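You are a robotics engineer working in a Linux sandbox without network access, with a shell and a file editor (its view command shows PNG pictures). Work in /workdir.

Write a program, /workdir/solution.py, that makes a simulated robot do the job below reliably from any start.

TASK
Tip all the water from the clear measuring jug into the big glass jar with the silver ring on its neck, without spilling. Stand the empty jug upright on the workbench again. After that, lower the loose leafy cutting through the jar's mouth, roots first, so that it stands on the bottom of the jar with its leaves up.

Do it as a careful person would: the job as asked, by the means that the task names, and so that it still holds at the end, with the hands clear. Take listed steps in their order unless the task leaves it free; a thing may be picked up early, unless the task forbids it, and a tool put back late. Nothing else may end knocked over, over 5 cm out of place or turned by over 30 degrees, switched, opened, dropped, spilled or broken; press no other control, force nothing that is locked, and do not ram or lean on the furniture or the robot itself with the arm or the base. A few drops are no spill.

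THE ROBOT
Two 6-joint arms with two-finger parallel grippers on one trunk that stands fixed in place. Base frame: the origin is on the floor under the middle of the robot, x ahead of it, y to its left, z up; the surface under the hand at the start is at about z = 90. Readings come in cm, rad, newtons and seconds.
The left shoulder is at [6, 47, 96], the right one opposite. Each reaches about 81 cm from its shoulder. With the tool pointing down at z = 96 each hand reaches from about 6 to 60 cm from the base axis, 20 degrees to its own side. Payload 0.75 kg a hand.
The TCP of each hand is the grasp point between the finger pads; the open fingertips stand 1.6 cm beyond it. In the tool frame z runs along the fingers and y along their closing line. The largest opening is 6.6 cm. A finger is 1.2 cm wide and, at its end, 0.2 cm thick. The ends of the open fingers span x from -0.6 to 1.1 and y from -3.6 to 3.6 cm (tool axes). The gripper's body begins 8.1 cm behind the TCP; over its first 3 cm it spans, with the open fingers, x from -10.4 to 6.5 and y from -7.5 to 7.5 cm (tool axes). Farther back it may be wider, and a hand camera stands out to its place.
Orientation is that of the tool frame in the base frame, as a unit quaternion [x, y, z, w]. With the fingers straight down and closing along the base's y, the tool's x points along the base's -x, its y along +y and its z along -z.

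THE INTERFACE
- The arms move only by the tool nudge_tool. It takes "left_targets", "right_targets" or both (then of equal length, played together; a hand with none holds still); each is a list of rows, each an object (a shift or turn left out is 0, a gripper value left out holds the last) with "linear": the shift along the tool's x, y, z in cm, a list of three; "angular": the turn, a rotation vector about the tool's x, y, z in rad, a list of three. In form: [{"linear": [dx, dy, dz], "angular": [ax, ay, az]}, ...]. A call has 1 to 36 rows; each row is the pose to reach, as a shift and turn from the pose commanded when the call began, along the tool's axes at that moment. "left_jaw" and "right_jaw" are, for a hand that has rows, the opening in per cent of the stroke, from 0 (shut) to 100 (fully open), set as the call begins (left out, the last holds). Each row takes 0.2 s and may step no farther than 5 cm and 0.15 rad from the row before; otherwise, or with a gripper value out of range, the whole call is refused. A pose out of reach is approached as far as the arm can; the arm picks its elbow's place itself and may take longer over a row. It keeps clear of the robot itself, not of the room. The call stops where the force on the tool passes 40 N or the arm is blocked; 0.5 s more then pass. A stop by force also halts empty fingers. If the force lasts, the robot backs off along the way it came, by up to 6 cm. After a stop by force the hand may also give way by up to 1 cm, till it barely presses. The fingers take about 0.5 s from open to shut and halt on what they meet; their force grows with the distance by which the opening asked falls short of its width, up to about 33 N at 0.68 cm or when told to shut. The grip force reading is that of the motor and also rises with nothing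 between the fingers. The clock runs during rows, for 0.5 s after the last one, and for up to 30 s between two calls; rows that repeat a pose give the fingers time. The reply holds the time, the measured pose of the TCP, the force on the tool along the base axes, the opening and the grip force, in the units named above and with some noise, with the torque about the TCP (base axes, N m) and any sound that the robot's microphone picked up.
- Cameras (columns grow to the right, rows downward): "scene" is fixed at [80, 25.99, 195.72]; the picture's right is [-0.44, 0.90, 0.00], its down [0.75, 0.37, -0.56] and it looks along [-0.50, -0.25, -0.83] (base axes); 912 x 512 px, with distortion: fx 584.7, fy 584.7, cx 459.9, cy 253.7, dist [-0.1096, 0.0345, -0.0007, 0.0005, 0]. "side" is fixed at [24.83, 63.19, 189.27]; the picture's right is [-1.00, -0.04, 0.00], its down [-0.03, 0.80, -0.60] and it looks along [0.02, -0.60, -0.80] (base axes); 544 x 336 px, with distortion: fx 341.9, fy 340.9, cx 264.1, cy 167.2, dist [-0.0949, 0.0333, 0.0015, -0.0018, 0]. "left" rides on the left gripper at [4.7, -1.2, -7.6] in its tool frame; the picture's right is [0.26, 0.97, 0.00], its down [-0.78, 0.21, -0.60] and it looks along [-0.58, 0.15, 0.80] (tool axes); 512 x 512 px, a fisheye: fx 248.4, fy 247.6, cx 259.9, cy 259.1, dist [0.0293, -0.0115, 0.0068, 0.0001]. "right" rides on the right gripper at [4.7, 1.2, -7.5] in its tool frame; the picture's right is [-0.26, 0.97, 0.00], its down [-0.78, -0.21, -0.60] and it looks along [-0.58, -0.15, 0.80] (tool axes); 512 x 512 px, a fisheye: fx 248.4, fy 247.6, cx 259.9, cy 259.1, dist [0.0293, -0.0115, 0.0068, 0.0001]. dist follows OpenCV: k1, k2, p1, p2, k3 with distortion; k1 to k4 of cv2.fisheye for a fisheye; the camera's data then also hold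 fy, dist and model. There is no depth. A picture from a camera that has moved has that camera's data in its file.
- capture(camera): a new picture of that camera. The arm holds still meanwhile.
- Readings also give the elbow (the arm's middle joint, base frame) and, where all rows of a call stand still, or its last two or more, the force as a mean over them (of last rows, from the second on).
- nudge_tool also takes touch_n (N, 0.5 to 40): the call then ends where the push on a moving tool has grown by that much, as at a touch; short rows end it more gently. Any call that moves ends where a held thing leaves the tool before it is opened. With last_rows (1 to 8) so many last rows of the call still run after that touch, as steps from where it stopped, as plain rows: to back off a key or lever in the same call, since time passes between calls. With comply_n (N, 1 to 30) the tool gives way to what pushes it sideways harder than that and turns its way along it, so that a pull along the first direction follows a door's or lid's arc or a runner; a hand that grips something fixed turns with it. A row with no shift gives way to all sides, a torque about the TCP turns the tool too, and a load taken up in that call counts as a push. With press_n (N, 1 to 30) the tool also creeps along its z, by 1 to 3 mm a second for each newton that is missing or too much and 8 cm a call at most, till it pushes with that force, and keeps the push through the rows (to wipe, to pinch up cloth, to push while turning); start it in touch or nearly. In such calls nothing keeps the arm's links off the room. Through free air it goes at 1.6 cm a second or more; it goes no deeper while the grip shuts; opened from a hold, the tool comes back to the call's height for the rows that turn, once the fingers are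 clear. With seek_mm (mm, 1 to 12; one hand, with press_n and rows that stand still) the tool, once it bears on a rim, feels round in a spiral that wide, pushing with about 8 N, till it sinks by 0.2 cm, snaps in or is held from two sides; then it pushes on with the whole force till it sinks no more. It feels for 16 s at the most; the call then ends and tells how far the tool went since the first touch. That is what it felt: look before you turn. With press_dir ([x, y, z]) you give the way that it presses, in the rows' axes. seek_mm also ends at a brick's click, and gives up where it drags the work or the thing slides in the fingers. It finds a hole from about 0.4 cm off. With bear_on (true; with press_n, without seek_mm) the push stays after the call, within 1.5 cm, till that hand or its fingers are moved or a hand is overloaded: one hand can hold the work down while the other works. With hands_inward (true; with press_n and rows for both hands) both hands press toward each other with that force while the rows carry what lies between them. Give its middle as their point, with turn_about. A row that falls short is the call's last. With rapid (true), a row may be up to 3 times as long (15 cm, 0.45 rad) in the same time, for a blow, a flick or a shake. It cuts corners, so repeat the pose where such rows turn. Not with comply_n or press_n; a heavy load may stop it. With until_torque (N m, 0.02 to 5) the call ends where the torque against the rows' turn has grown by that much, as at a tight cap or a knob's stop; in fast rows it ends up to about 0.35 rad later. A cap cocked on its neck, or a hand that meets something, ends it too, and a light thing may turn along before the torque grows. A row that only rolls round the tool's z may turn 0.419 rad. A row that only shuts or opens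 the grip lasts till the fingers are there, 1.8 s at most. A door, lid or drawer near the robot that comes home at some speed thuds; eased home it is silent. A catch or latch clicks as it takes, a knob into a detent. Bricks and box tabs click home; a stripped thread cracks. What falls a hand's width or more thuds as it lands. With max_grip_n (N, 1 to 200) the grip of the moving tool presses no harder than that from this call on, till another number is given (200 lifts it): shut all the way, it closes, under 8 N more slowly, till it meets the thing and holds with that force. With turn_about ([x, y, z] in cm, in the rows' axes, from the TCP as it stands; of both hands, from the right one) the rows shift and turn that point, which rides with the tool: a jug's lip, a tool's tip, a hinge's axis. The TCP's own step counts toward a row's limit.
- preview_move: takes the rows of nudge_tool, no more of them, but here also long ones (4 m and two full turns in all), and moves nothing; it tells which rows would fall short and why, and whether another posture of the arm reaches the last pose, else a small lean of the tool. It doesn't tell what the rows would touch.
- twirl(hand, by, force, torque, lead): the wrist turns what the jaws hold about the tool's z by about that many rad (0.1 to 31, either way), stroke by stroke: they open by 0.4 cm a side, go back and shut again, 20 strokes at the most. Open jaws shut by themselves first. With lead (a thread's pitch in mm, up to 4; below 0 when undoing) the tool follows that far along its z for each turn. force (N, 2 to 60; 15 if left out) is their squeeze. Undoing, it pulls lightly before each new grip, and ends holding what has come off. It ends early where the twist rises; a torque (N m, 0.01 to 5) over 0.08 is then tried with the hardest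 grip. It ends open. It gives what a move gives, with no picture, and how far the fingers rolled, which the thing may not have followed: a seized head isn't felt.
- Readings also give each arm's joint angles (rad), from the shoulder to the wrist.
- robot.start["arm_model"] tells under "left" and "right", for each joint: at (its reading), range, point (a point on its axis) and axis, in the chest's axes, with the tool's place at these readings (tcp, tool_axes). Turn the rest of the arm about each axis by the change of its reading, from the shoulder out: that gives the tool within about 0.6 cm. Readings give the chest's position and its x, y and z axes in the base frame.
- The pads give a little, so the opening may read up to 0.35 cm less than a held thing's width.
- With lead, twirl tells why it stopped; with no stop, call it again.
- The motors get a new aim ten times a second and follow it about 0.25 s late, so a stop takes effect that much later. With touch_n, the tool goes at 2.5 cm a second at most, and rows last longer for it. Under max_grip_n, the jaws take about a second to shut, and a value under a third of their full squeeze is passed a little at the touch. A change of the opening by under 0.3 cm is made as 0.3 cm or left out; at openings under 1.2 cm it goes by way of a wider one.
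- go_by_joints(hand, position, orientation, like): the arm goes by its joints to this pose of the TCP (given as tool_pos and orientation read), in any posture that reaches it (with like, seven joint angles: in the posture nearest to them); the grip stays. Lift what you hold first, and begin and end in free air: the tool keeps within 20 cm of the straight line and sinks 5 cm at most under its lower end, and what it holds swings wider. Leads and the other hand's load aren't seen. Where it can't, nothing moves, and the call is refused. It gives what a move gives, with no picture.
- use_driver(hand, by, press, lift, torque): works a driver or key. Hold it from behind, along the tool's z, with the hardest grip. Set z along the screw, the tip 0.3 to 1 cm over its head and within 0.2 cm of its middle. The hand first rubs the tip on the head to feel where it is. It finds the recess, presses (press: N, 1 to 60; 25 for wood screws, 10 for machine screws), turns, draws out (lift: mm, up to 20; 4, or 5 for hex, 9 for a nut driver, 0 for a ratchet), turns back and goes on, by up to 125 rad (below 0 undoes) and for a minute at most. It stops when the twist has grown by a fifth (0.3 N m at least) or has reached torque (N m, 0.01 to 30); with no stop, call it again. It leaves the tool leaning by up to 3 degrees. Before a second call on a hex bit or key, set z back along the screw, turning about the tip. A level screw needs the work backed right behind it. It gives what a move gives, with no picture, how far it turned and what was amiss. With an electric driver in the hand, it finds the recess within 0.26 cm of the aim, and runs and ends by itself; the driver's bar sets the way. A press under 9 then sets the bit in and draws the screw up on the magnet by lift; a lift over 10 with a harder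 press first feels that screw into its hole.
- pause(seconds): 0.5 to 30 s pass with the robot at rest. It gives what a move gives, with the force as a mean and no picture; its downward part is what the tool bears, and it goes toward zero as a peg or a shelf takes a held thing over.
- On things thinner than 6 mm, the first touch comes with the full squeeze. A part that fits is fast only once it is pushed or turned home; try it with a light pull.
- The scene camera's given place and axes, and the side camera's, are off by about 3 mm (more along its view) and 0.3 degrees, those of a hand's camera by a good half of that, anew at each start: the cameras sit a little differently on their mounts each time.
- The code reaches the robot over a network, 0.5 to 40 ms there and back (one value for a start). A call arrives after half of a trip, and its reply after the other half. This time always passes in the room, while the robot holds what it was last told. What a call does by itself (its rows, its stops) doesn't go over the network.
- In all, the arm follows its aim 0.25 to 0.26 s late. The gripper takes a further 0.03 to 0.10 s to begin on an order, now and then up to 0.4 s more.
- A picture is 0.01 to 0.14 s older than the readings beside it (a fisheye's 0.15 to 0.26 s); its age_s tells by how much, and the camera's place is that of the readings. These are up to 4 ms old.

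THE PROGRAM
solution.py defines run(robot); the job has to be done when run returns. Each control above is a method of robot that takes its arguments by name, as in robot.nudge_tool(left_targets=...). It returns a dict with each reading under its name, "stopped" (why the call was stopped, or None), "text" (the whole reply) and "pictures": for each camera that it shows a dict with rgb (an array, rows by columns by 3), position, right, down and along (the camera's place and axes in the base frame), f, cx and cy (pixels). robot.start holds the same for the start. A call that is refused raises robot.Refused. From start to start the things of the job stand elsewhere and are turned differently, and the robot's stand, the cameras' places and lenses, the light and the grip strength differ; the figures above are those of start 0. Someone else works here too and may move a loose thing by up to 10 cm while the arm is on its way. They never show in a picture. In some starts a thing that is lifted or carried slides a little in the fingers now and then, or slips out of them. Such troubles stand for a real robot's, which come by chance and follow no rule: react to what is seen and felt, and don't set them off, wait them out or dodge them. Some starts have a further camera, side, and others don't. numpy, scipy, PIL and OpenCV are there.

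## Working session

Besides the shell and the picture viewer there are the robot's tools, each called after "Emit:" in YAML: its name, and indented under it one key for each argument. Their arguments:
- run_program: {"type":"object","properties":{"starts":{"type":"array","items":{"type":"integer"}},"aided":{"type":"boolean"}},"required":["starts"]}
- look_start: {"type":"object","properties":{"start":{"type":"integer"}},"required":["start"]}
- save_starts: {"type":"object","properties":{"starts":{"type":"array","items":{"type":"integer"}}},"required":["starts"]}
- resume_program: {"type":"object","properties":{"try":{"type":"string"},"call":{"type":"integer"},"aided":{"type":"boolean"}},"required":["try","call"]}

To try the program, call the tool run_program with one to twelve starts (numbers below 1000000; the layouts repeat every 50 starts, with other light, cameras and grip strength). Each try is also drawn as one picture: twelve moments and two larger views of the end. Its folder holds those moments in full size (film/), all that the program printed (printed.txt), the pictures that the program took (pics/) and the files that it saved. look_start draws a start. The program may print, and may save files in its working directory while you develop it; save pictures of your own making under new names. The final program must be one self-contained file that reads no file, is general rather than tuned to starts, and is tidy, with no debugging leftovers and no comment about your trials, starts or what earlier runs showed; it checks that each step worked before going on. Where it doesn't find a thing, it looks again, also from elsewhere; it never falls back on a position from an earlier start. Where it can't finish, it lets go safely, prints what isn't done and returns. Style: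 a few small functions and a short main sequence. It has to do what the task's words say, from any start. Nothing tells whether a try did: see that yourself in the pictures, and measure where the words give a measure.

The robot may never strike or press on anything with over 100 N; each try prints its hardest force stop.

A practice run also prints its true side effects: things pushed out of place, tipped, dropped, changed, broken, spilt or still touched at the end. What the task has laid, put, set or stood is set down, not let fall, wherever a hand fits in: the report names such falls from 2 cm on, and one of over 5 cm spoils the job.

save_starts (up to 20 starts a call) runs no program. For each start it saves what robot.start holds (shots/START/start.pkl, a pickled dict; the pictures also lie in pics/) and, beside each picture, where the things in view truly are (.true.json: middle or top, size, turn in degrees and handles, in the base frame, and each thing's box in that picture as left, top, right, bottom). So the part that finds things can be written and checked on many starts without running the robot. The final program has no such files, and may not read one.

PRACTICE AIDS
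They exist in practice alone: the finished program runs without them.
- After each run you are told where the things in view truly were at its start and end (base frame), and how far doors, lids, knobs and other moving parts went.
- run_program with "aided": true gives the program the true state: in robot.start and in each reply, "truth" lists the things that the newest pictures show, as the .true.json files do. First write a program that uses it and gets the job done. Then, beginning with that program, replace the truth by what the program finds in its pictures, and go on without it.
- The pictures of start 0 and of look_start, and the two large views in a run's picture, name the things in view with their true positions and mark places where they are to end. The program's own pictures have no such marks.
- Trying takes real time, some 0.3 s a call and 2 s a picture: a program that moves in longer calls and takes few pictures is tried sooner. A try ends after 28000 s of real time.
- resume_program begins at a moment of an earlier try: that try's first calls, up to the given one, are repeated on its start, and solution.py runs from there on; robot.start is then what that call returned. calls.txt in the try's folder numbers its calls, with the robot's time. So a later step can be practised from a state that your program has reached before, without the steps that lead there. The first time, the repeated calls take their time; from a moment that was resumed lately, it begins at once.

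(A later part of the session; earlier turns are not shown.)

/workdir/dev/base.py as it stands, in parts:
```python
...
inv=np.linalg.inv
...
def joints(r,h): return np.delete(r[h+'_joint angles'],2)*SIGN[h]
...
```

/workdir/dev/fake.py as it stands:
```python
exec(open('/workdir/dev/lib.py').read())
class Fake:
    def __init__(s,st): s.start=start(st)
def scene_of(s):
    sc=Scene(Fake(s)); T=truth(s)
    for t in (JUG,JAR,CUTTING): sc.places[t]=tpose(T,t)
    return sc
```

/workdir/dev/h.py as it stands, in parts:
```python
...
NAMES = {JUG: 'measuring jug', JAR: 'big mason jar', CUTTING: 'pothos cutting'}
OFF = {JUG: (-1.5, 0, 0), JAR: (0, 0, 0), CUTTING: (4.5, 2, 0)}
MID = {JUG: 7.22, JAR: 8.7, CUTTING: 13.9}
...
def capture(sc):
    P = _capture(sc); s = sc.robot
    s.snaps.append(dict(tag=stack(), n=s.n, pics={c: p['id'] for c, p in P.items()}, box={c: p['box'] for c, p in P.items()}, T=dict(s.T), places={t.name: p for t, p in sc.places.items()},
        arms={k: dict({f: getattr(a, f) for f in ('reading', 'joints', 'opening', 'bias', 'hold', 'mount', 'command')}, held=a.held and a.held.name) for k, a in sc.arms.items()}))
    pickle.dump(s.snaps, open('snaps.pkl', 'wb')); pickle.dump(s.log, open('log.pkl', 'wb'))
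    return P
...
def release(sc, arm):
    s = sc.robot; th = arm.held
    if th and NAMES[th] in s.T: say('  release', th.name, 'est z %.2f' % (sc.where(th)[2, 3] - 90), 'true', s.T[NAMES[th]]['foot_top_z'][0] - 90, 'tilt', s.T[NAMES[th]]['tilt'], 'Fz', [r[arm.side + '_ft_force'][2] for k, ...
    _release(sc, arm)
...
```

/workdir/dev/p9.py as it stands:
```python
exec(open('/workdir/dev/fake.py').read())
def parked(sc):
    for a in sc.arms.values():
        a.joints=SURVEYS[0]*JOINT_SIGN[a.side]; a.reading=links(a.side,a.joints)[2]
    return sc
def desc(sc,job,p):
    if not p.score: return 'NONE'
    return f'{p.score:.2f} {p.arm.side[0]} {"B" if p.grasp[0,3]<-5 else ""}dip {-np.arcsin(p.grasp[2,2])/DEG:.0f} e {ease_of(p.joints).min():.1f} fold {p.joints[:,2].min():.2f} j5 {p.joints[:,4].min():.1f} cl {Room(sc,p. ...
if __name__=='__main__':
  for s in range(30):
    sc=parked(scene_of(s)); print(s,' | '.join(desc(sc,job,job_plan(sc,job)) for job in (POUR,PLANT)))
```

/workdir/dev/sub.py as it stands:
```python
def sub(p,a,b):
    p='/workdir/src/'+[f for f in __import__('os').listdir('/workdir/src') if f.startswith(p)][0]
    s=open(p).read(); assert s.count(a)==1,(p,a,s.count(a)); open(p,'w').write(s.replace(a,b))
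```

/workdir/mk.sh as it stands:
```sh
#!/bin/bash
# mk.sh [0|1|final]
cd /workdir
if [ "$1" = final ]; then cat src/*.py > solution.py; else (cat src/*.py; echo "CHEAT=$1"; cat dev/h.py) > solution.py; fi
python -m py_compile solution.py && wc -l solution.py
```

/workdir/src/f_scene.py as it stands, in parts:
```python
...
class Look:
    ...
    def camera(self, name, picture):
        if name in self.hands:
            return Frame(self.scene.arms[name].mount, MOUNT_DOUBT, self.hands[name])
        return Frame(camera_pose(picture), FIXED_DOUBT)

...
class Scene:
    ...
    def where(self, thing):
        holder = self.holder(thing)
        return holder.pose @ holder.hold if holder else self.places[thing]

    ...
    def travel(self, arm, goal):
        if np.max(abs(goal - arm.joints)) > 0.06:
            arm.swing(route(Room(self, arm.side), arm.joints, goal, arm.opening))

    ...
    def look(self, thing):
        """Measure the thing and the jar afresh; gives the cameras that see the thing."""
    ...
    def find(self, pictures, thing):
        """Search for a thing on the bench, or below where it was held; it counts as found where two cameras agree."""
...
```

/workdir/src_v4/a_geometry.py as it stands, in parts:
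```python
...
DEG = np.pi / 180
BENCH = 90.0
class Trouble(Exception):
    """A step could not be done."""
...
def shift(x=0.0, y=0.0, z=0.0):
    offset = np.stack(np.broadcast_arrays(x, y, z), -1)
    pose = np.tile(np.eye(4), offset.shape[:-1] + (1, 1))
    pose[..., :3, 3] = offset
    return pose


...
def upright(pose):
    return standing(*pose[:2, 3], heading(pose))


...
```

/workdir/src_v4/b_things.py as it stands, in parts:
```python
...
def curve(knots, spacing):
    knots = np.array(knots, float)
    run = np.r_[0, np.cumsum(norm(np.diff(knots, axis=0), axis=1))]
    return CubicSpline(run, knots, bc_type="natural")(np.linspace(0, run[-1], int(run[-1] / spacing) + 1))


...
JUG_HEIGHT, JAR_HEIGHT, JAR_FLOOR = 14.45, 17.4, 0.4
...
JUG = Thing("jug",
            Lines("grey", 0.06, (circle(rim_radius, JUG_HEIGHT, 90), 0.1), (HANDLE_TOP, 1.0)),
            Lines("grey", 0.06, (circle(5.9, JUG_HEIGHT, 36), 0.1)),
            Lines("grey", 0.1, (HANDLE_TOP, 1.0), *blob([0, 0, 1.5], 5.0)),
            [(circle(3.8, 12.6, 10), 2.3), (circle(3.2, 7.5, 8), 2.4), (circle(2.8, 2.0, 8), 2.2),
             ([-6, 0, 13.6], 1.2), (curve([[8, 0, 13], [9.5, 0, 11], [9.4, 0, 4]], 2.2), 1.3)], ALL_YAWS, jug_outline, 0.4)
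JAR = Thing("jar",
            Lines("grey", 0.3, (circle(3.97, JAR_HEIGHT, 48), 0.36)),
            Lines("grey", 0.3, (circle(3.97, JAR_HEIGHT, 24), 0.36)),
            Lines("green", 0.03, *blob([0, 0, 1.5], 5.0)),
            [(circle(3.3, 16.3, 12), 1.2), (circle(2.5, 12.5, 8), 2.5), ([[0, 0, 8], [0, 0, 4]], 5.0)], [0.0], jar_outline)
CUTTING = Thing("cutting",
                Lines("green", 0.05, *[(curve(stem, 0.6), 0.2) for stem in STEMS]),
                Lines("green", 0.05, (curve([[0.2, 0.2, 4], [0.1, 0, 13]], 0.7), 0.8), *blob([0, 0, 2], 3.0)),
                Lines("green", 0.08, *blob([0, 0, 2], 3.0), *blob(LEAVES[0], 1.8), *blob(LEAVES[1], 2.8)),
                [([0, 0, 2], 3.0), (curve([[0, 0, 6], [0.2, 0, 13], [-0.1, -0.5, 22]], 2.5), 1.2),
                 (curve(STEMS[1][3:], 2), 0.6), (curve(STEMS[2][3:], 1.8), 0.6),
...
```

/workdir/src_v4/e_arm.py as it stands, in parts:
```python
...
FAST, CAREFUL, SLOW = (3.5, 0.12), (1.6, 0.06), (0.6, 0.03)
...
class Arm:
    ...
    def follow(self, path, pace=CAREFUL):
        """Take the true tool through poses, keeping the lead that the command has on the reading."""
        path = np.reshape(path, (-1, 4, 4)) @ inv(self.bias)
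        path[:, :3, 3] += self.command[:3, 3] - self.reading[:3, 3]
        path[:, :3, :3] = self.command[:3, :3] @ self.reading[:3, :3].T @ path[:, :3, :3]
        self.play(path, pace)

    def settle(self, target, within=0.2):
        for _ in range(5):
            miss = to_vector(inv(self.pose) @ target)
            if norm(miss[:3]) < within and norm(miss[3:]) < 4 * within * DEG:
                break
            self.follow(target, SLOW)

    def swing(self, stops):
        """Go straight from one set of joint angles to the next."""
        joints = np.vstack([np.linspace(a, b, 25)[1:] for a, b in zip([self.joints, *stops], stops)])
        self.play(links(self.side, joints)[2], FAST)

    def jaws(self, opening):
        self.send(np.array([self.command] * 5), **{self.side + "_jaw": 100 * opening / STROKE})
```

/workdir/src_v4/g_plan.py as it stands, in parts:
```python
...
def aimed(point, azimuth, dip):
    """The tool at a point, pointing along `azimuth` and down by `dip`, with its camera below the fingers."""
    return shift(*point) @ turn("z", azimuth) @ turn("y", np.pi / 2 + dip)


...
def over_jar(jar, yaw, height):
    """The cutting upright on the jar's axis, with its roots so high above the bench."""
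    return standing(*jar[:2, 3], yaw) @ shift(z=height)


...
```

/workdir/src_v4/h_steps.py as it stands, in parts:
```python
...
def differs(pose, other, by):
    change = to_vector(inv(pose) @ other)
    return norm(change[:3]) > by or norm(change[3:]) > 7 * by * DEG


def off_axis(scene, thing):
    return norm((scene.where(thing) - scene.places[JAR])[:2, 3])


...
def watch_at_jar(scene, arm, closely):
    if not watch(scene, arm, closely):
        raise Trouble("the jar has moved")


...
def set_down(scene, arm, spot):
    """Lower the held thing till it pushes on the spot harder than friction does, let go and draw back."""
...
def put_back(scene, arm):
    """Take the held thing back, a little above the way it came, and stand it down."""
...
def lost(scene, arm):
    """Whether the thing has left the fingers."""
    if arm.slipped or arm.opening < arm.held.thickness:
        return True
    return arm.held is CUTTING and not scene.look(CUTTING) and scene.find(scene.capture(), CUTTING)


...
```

View /workdir/pics/a.png

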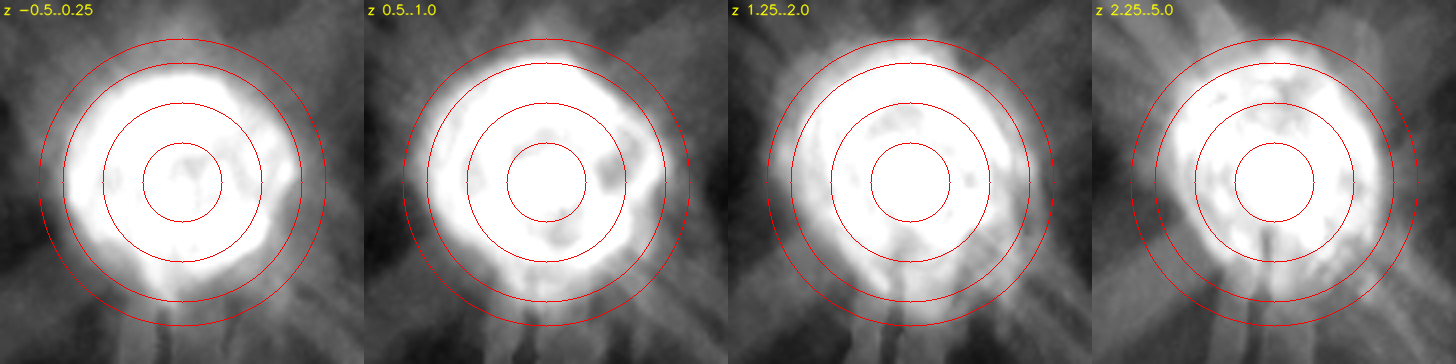

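```bash
cd /workdir && cat > /tmp/e2.py <<'E'
import sys; sys.path.insert(0,'/workdir/dev')
from sub import sub
sub('b','''STEMS = [
    [[0.19, 0.52, 2.5], [0.64, 0.39, 7], [0.8, 0.02, 12], [0.37, -0.25, 17], [-0.08, -0.56, 21], [-0.31, -0.73, 23.5]],
    [[0.87, 0.12, 2.5], [0.87, 0.14, 7.3], [0.31, 0.38, 11.9], [-0.68, -0.54, 16.35], [-2.07, -1.42, 19.15],
     [-4.13, -3.1, 23.1]],
    [[-0.59, 0, 2.5], [-0.52, 0.03, 7], [-0.8, -0.39, 12], [-1.76, -1.13, 16], [-3.08, -1.64, 18.2],
     [-4.5, -2, 19.26], [-8, -2.5, 20.2], [-12.2, -3.14, 21.2]]]
LEAVES = np.array([[0.1, -0.7, 25.3], [-5.8, -5.3, 25.3]])
''','''STEMS = [
    [[0.29, 0.17, 2.5], [0.74, 0.04, 7], [0.9, -0.33, 12], [0.47, -0.6, 17], [0.02, -0.91, 21], [-0.21, -1.08, 23.5]],
    [[0.97, -0.23, 2.5], [0.97, -0.21, 7.3], [0.41, 0.03, 11.9], [-0.58, -0.89, 16.35], [-1.97, -1.77, 19.15],
     [-4.03, -3.45, 23.1]],
    [[-0.49, -0.35, 2.5], [-0.42, -0.32, 7], [-0.7, -0.74, 12], [-1.66, -1.48, 16], [-2.98, -1.99, 18.2],
     [-4.4, -2.35, 19.26], [-7.9, -2.85, 20.2], [-12.1, -3.49, 21.2]]]
LEAVES = np.array([[0.2, -1.05, 25.3], [-5.7, -5.65, 25.3]])
''')
sub('b','curve([[0.2, 0.2, 4], [0.1, 0, 13]], 0.7)','curve([[0.3, -0.15, 4], [0.2, -0.35, 13]], 0.7)')
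sub('b','curve([[0, 0, 6], [0.2, 0, 13], [-0.1, -0.5, 22]], 2.5)','curve([[0.1, -0.3, 6], [0.3, -0.35, 13], [0, -0.85, 22]], 2.5)')
sub('b','''    Fingers that hold the thing stand at least `thickness` apart.
    """

    def __init__(self, name, lines, core, patches, balls, yaws, outline=None, thickness=-1):
        self.name, self.lines, self.core, self.patches, self.yaws = name, lines, core, patches, yaws
        self.outline, self.thickness = outline or (lambda eye: lines), thickness
''','''    A `stout` thing keeps shut fingers apart and is felt when it is set down.
    """

    def __init__(self, name, lines, core, patches, balls, yaws, outline=None, stout=False):
        self.name, self.lines, self.core, self.patches, self.yaws = name, lines, core, patches, yaws
        self.outline, self.stout = outline or (lambda eye: lines), stout
''')
sub('b','ALL_YAWS, jug_outline, 0.4)','ALL_YAWS, jug_outline, True)')
sub('g','''    return [((abs(dip - 25) / 40) ** 2, aimed((9.5, -0.6 * way, min(9.7, 10.9 - dip / 24)), way * np.pi / 2, dip * DEG))
            for dip, way in product(range(5, 56, 10), (1, -1))]
''','''    return [(np.interp(dip, [5, 20, 35, 50], [0.2, 0, 0.15, 1.3]),
             aimed((9.5, -0.6 * way, min(9.7, 10.9 - dip / 24)), way * np.pi / 2, dip * DEG))
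            for dip, way in product(range(5, 51, 5), (1, -1))]
''')
sub('g','''    upright = [(abs(dip - 22) / 100 + abs(off) / 400, aimed((-0.1, -0.55, 21.0), (201 + off) * DEG, dip * DEG))
               for off, dip in product(range(-90, 91, 15), (2, 12, 22, 32))]
    return upright + [(1.0, aimed((-9.0, -2.65, 20.4), 9 * DEG, dip * DEG)) for dip in (-10, 5, 20, 35, 50)]
''','''    straight = [(abs(dip - 22) / 100 + ((off - 10) / 120) ** 2, aimed((0, -0.9, 21.0), (201 + off) * DEG, dip * DEG))
                for off, dip in product(range(-90, 91, 15), (2, 12, 22, 32))]
    return straight + [(1.2, aimed((-8.9, -3.0, 20.4), 9 * DEG, dip * DEG)) for dip in (-10, 5, 20, 35, 50)]
''')
sub('e','''        self.held, self.hold, self.trail = None, None, []
        self.gape, self.slipped, self.haste = 3.1, False, 1.0
''','''        self.held, self.hold, self.grasp, self.trail = None, None, None, []
        self.gape, self.slipped, self.haste = None, False, 1.0
''')
sub('e','''    def balls(self):
''','''    @property
    def empty(self):
        return self.slipped or (self.held.stout and self.opening < 0.15)

    def balls(self):
''')
sub('h','''def grip(scene, thing, plan):
    """Close in on the thing by the hand's own camera, and shut the fingers on it."""
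    arm = plan.arm
    scene.tried.append(plan.grasp)
    arm.gape = 4.2 if thing is JUG and plan.grasp[2, 3] > 11 else 3.1
    arm.jaws(arm.gape)
    scene.travel(arm, plan.joints[0])
    for distance in 3.7, 2.8, -0.3:
        if arm.side not in scene.look(thing) or differs(scene.places[thing], plan.way[0], 2.2):
            raise Trouble(f"the {thing.name} is not where it was")
        target = scene.places[thing] @ plan.grasp @ shift(z=-distance)
        arm.follow(target)
        arm.settle(target, 0.3)
    arm.jaws(0)
    if arm.opening < thing.thickness:
        raise Trouble(f"the fingers missed the {thing.name}")
    arm.held, arm.hold, arm.trail = thing, inv(arm.pose) @ scene.places[thing], [scene.places[thing]]
''','''def close_in(scene, thing, plan):
    """Bring the fingers round the thing by the hand's own camera. They narrow before their wide roots come near it."""
    arm = plan.arm
    for distance in 3.7, 2.8, 1.3, -0.3:
        if distance < 0:
            arm.jaws(arm.gape)
        if arm.side not in scene.look(thing) or differs(scene.places[thing], plan.way[0], 2.2):
            raise Trouble(f"the {thing.name} is not where it was")
        target = scene.places[thing] @ plan.grasp @ shift(z=-distance)
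        arm.follow(target)
        arm.settle(target, 0.3)


def grip(scene, thing, plan):
    arm = plan.arm
    scene.tried.append(plan.grasp)
    arm.gape = 3.3 if thing is JUG and plan.grasp[2, 3] > 11 else 2.1
    arm.jaws(arm.gape + 1)
    scene.travel(arm, plan.joints[0])
    try:
        close_in(scene, thing, plan)
    except Trouble:
        arm.swing(plan.joints[:1])
        raise
    arm.held, arm.trail = thing, [scene.places[thing]]
    arm.hold, arm.grasp = inv(arm.pose) @ scene.places[thing], plan.grasp
    arm.jaws(0)
    if arm.empty:
        raise Trouble(f"the fingers missed the {thing.name}")
''')
sub('h','''    if arm.opening < arm.held.thickness or not cameras or (closely and cameras == [arm.side]):
        raise Trouble(f"the {arm.held.name} is not seen in the fingers")
''','''    if arm.empty or not cameras or (closely and cameras == [arm.side]):
        raise Trouble(f"the {arm.held.name} is not seen in the fingers")
    if norm((arm.hold @ arm.grasp)[:3, 3]) > 2.1:
        raise Trouble(f"the {arm.held.name} has slid in the fingers")
''')
sub('h','''    if arm.held:
        scene.places[arm.held] = upright(scene.where(arm.held))
    arm.held''','''    scene.places[arm.held] = upright(scene.where(arm.held))
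    arm.held''')
sub('h','''    """Lower the held thing till it pushes on the spot harder than friction does, let go and draw back."""''',
'''    """Lower the held thing till it is down, or pushes on the spot harder than friction does; let go and draw back."""''')
sub('h','''        if height < -1 or arm.upthrust''','''        if height < (-1 if arm.held.stout else -0.05) or arm.upthrust''')
sub('h','trail[1:away.argmin()][::-1]','trail[1:away.argmin() + 1][::-1]')
sub('h','''    """Centre the roots over the jar's mouth, and lower them through it."""
    for within in np.linspace(0.3, 0.7, 6):
        arm.settle(over_jar(scene.places[JAR], yaw, JAR_HEIGHT + 1.4) @ inv(arm.hold))
        watch_at_jar(scene, arm, closely=True)
        if off_axis(scene, CUTTING) < within:
            for height in JAR_HEIGHT + 0.2, JAR_HEIGHT - 0.8, JAR_HEIGHT - 1.8, JAR_HEIGHT - 3.3:
                arm.follow(over_jar(scene.places[JAR], yaw, height) @ inv(arm.hold), SLOW)
            watch_at_jar(scene, arm, closely=False)
            if scene.where(CUTTING)[2, 3] < BENCH + JAR_HEIGHT - 1.6:
                return
    raise Trouble("the roots do not pass the jar's mouth")
''','''    """Lower the roots through the jar's mouth in short steps, each once they are centred; lift them if they catch."""
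    jar, depth = scene.places[JAR], -1.4
    for within in np.linspace(0.3, 0.8, 24):
        arm.settle(over_jar(scene.places[JAR], yaw, JAR_HEIGHT - depth) @ inv(arm.hold))
        watch_at_jar(scene, arm, closely=depth < 0)
        reached = BENCH + JAR_HEIGHT - scene.where(CUTTING)[2, 3]
        if depth < 0:
            jar = scene.places[JAR]
        if differs(jar, scene.places[JAR], 0.9) or reached < depth - 0.9:
            depth = -1.4
        elif reached > 2.5:
            return
        elif off_axis(scene, CUTTING) < within or reached > 1:
            depth += 0.9
    raise Trouble("the roots do not pass the jar's mouth")
''')
sub('h','''def lost(scene, arm):
    """Whether the thing has left the fingers."""
    if arm.slipped or arm.opening < arm.held.thickness:
        return True
    return arm.held is CUTTING and not scene.look(CUTTING) and scene.find(scene.capture(), CUTTING)


''','')
sub('h','''        if arm.held and not lost(scene, arm):
            put_back(scene, arm)
        elif arm.opening < arm.gape - 1:
            release(scene, arm)
''','''        if arm.held:
            (release if arm.empty else put_back)(scene, arm)
''')
E
python /tmp/e2.py && sed -i 's/CUTTING: (4.5, 2, 0)/CUTTING: (4.4, 2.35, 0)/' dev/h.py && grep -n "OFF\|4\.5" dev/fake.py dev/data.py | head; python dev/p9.py
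```

```text
0 NONE | 0.20 r Bdip 5 e 0.8 fold 1.21 j5 0.5 cl 4.5
1 0.13 l dip 5 e 0.2 fold 0.78 j5 0.4 cl 2.9 | 0.25 r dip 2 e 0.8 fold 1.16 j5 0.5 cl 1.6
2 0.84 l dip 15 e 0.9 fold 1.20 j5 0.5 cl 4.4 | 0.39 r dip 12 e 0.7 fold 1.08 j5 0.5 cl 1.9
3 0.53 l dip 30 e 0.7 fold 1.16 j5 0.4 cl 6.1 | 0.31 r dip 12 e 0.7 fold 1.10 j5 0.5 cl 2.3
4 0.82 l dip 30 e 1.0 fold 1.21 j5 0.5 cl 6.7 | 0.47 r dip 12 e 0.8 fold 1.11 j5 0.5 cl 2.1
5 0.93 l dip 15 e 1.0 fold 1.21 j5 0.7 cl 4.4 | 0.49 r dip 12 e 0.8 fold 1.14 j5 0.5 cl 1.9
6 0.15 l dip 45 e 0.6 fold 1.05 j5 0.8 cl 1.8 | 0.64 r dip 12 e 1.0 fold 1.19 j5 0.5 cl 2.1
7 0.82 l dip 5 e 1.0 fold 1.21 j5 0.6 cl 2.9 | 0.19 r Bdip 20 e 0.8 fold 1.13 j5 0.5 cl 4.6
8 0.17 l dip 45 e 0.4 fold 0.96 j5 0.7 cl 6.8 | 0.63 r dip 22 e 1.1 fold 1.23 j5 0.6 cl 2.6
9 0.66 l dip 35 e 0.9 fold 1.16 j5 0.5 cl 7.1 | 0.05 l Bdip 35 e 0.2 fold 0.80 j5 0.7 cl 4.6
10 0.22 l dip 50 e 0.8 fold 1.22 j5 0.5 cl 6.6 | 0.08 r dip 2 e 0.3 fold 0.90 j5 0.5 cl 1.1
11 0.64 l dip 35 e 0.8 fold 1.47 j5 0.5 cl 5.7 | 0.33 r dip 12 e 0.6 fold 1.06 j5 0.4 cl 2.2
12 0.42 l dip 5 e 0.5 fold 1.11 j5 0.4 cl 2.9 | 0.26 r dip 2 e 0.8 fold 1.18 j5 0.5 cl 1.6
13 0.59 l dip 35 e 1.0 fold 1.35 j5 0.5 cl 6.6 | 0.16 r Bdip 5 e 0.7 fold 1.20 j5 0.6 cl 4.6
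14 0.18 l dip 50 e 0.7 fold 1.21 j5 0.6 cl 6.6 | 0.21 r Bdip 20 e 0.9 fold 1.22 j5 0.5 cl 4.5
15 0.44 l dip 35 e 0.5 fold 1.09 j5 0.4 cl 4.0 | 0.26 r dip 12 e 0.4 fold 0.97 j5 0.4 cl 2.1
16 0.58 r dip 35 e 0.9 fold 1.21 j5 0.5 cl 2.1 | 0.78 r dip 22 e 1.0 fold 1.20 j5 0.9 cl 2.5
17 0.76 l dip 35 e 1.0 fold 1.60 j5 0.5 cl 3.5 | 0.26 r dip 12 e 0.5 fold 1.01 j5 0.4 cl 1.9
18 0.22 l dip 50 e 0.8 fold 1.23 j5 0.5 cl 6.6 | 0.36 r dip 12 e 0.6 fold 1.02 j5 0.4 cl 1.9
19 0.37 l dip 30 e 0.5 fold 0.99 j5 0.4 cl 2.4 | 0.14 r Bdip 5 e 0.6 fold 1.13 j5 0.8 cl 4.5
20 0.69 l dip 20 e 0.7 fold 1.18 j5 0.7 cl 5.1 | 0.17 r dip 2 e 0.6 fold 1.05 j5 0.4 cl 1.5
21 0.90 l dip 15 e 1.2 fold 1.26 j5 0.7 cl 4.4 | 0.25 r Bdip 5 e 1.1 fold 1.42 j5 0.5 cl 4.5
22 0.78 l dip 5 e 1.0 fold 1.19 j5 0.6 cl 2.9 | 0.24 r Bdip 5 e 1.9 fold 1.51 j5 0.7 cl 4.5
23 0.57 l dip 40 e 1.1 fold 1.27 j5 0.5 cl 2.5 | 0.60 r dip 12 e 1.1 fold 1.24 j5 0.5 cl 1.9
24 0.64 l dip 20 e 0.7 fold 1.22 j5 0.6 cl 4.6 | 0.09 r dip 2 e 0.3 fold 0.90 j5 0.4 cl 1.5
25 0.86 l dip 10 e 1.1 fold 1.22 j5 0.7 cl 3.6 | 0.31 r dip 12 e 0.8 fold 1.14 j5 0.6 cl 1.7
26 NONE | 0.04 r dip 2 e 0.1 fold 0.77 j5 0.3 cl 1.6
27 0.55 l dip 35 e 0.6 fold 1.42 j5 0.5 cl 7.3 | 0.55 r dip 12 e 0.9 fold 1.16 j5 0.6 cl 2.0
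28 0.77 l dip 35 e 1.1 fold 1.45 j5 0.5 cl 5.2 | 0.15 r dip 12 e 0.3 fold 0.89 j5 0.3 cl 1.9
29 NONE | 0.56 r dip 12 e 1.0 fold 1.19 j5 0.5 cl 2.1
```

```bash
cd /workdir && cat > /tmp/e3.py <<'E'
import sys; sys.path.insert(0,'/workdir/dev')
from sub import sub
sub('g','(1.2, aimed((-8.9','(1.4, aimed((-8.9')
sub('h','''    arm.hold, arm.grasp = inv(arm.pose) @ scene.places[thing], plan.grasp
''','''    arm.hold = arm.first_hold = inv(arm.pose) @ scene.places[thing]
''')
sub('h','norm((arm.hold @ arm.grasp)[:3, 3]) > 2.1','norm((arm.hold @ inv(arm.first_hold))[:3, 3]) > 2')
sub('e','self.held, self.hold, self.grasp, self.trail','self.held, self.hold, self.first_hold, self.trail')
sub('h','''    arm.trail = [over_jar(scene.places[JAR], yaw, JAR_FLOOR)]
    arm.follow(over_jar(scene.places[JAR], yaw, 7) @ inv(arm.hold))
    watch_at_jar(scene, arm, closely=False)
    set_down(scene, arm, over_jar(scene.places[JAR], yaw, JAR_FLOOR))
''','''    arm.trail = [over_jar(scene.places[JAR], yaw, JAR_FLOOR)]
    arm.follow(over_jar(scene.places[JAR], yaw, 7) @ inv(arm.hold))
    watch_at_jar(scene, arm, closely=False)
    set_down(scene, arm, over_jar(scene.places[JAR], yaw, JAR_FLOOR) @ shift(0.4, 0.4))
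''')
E
python /tmp/e3.py
./mk.sh 0
```

```text
1225 solution.py
```

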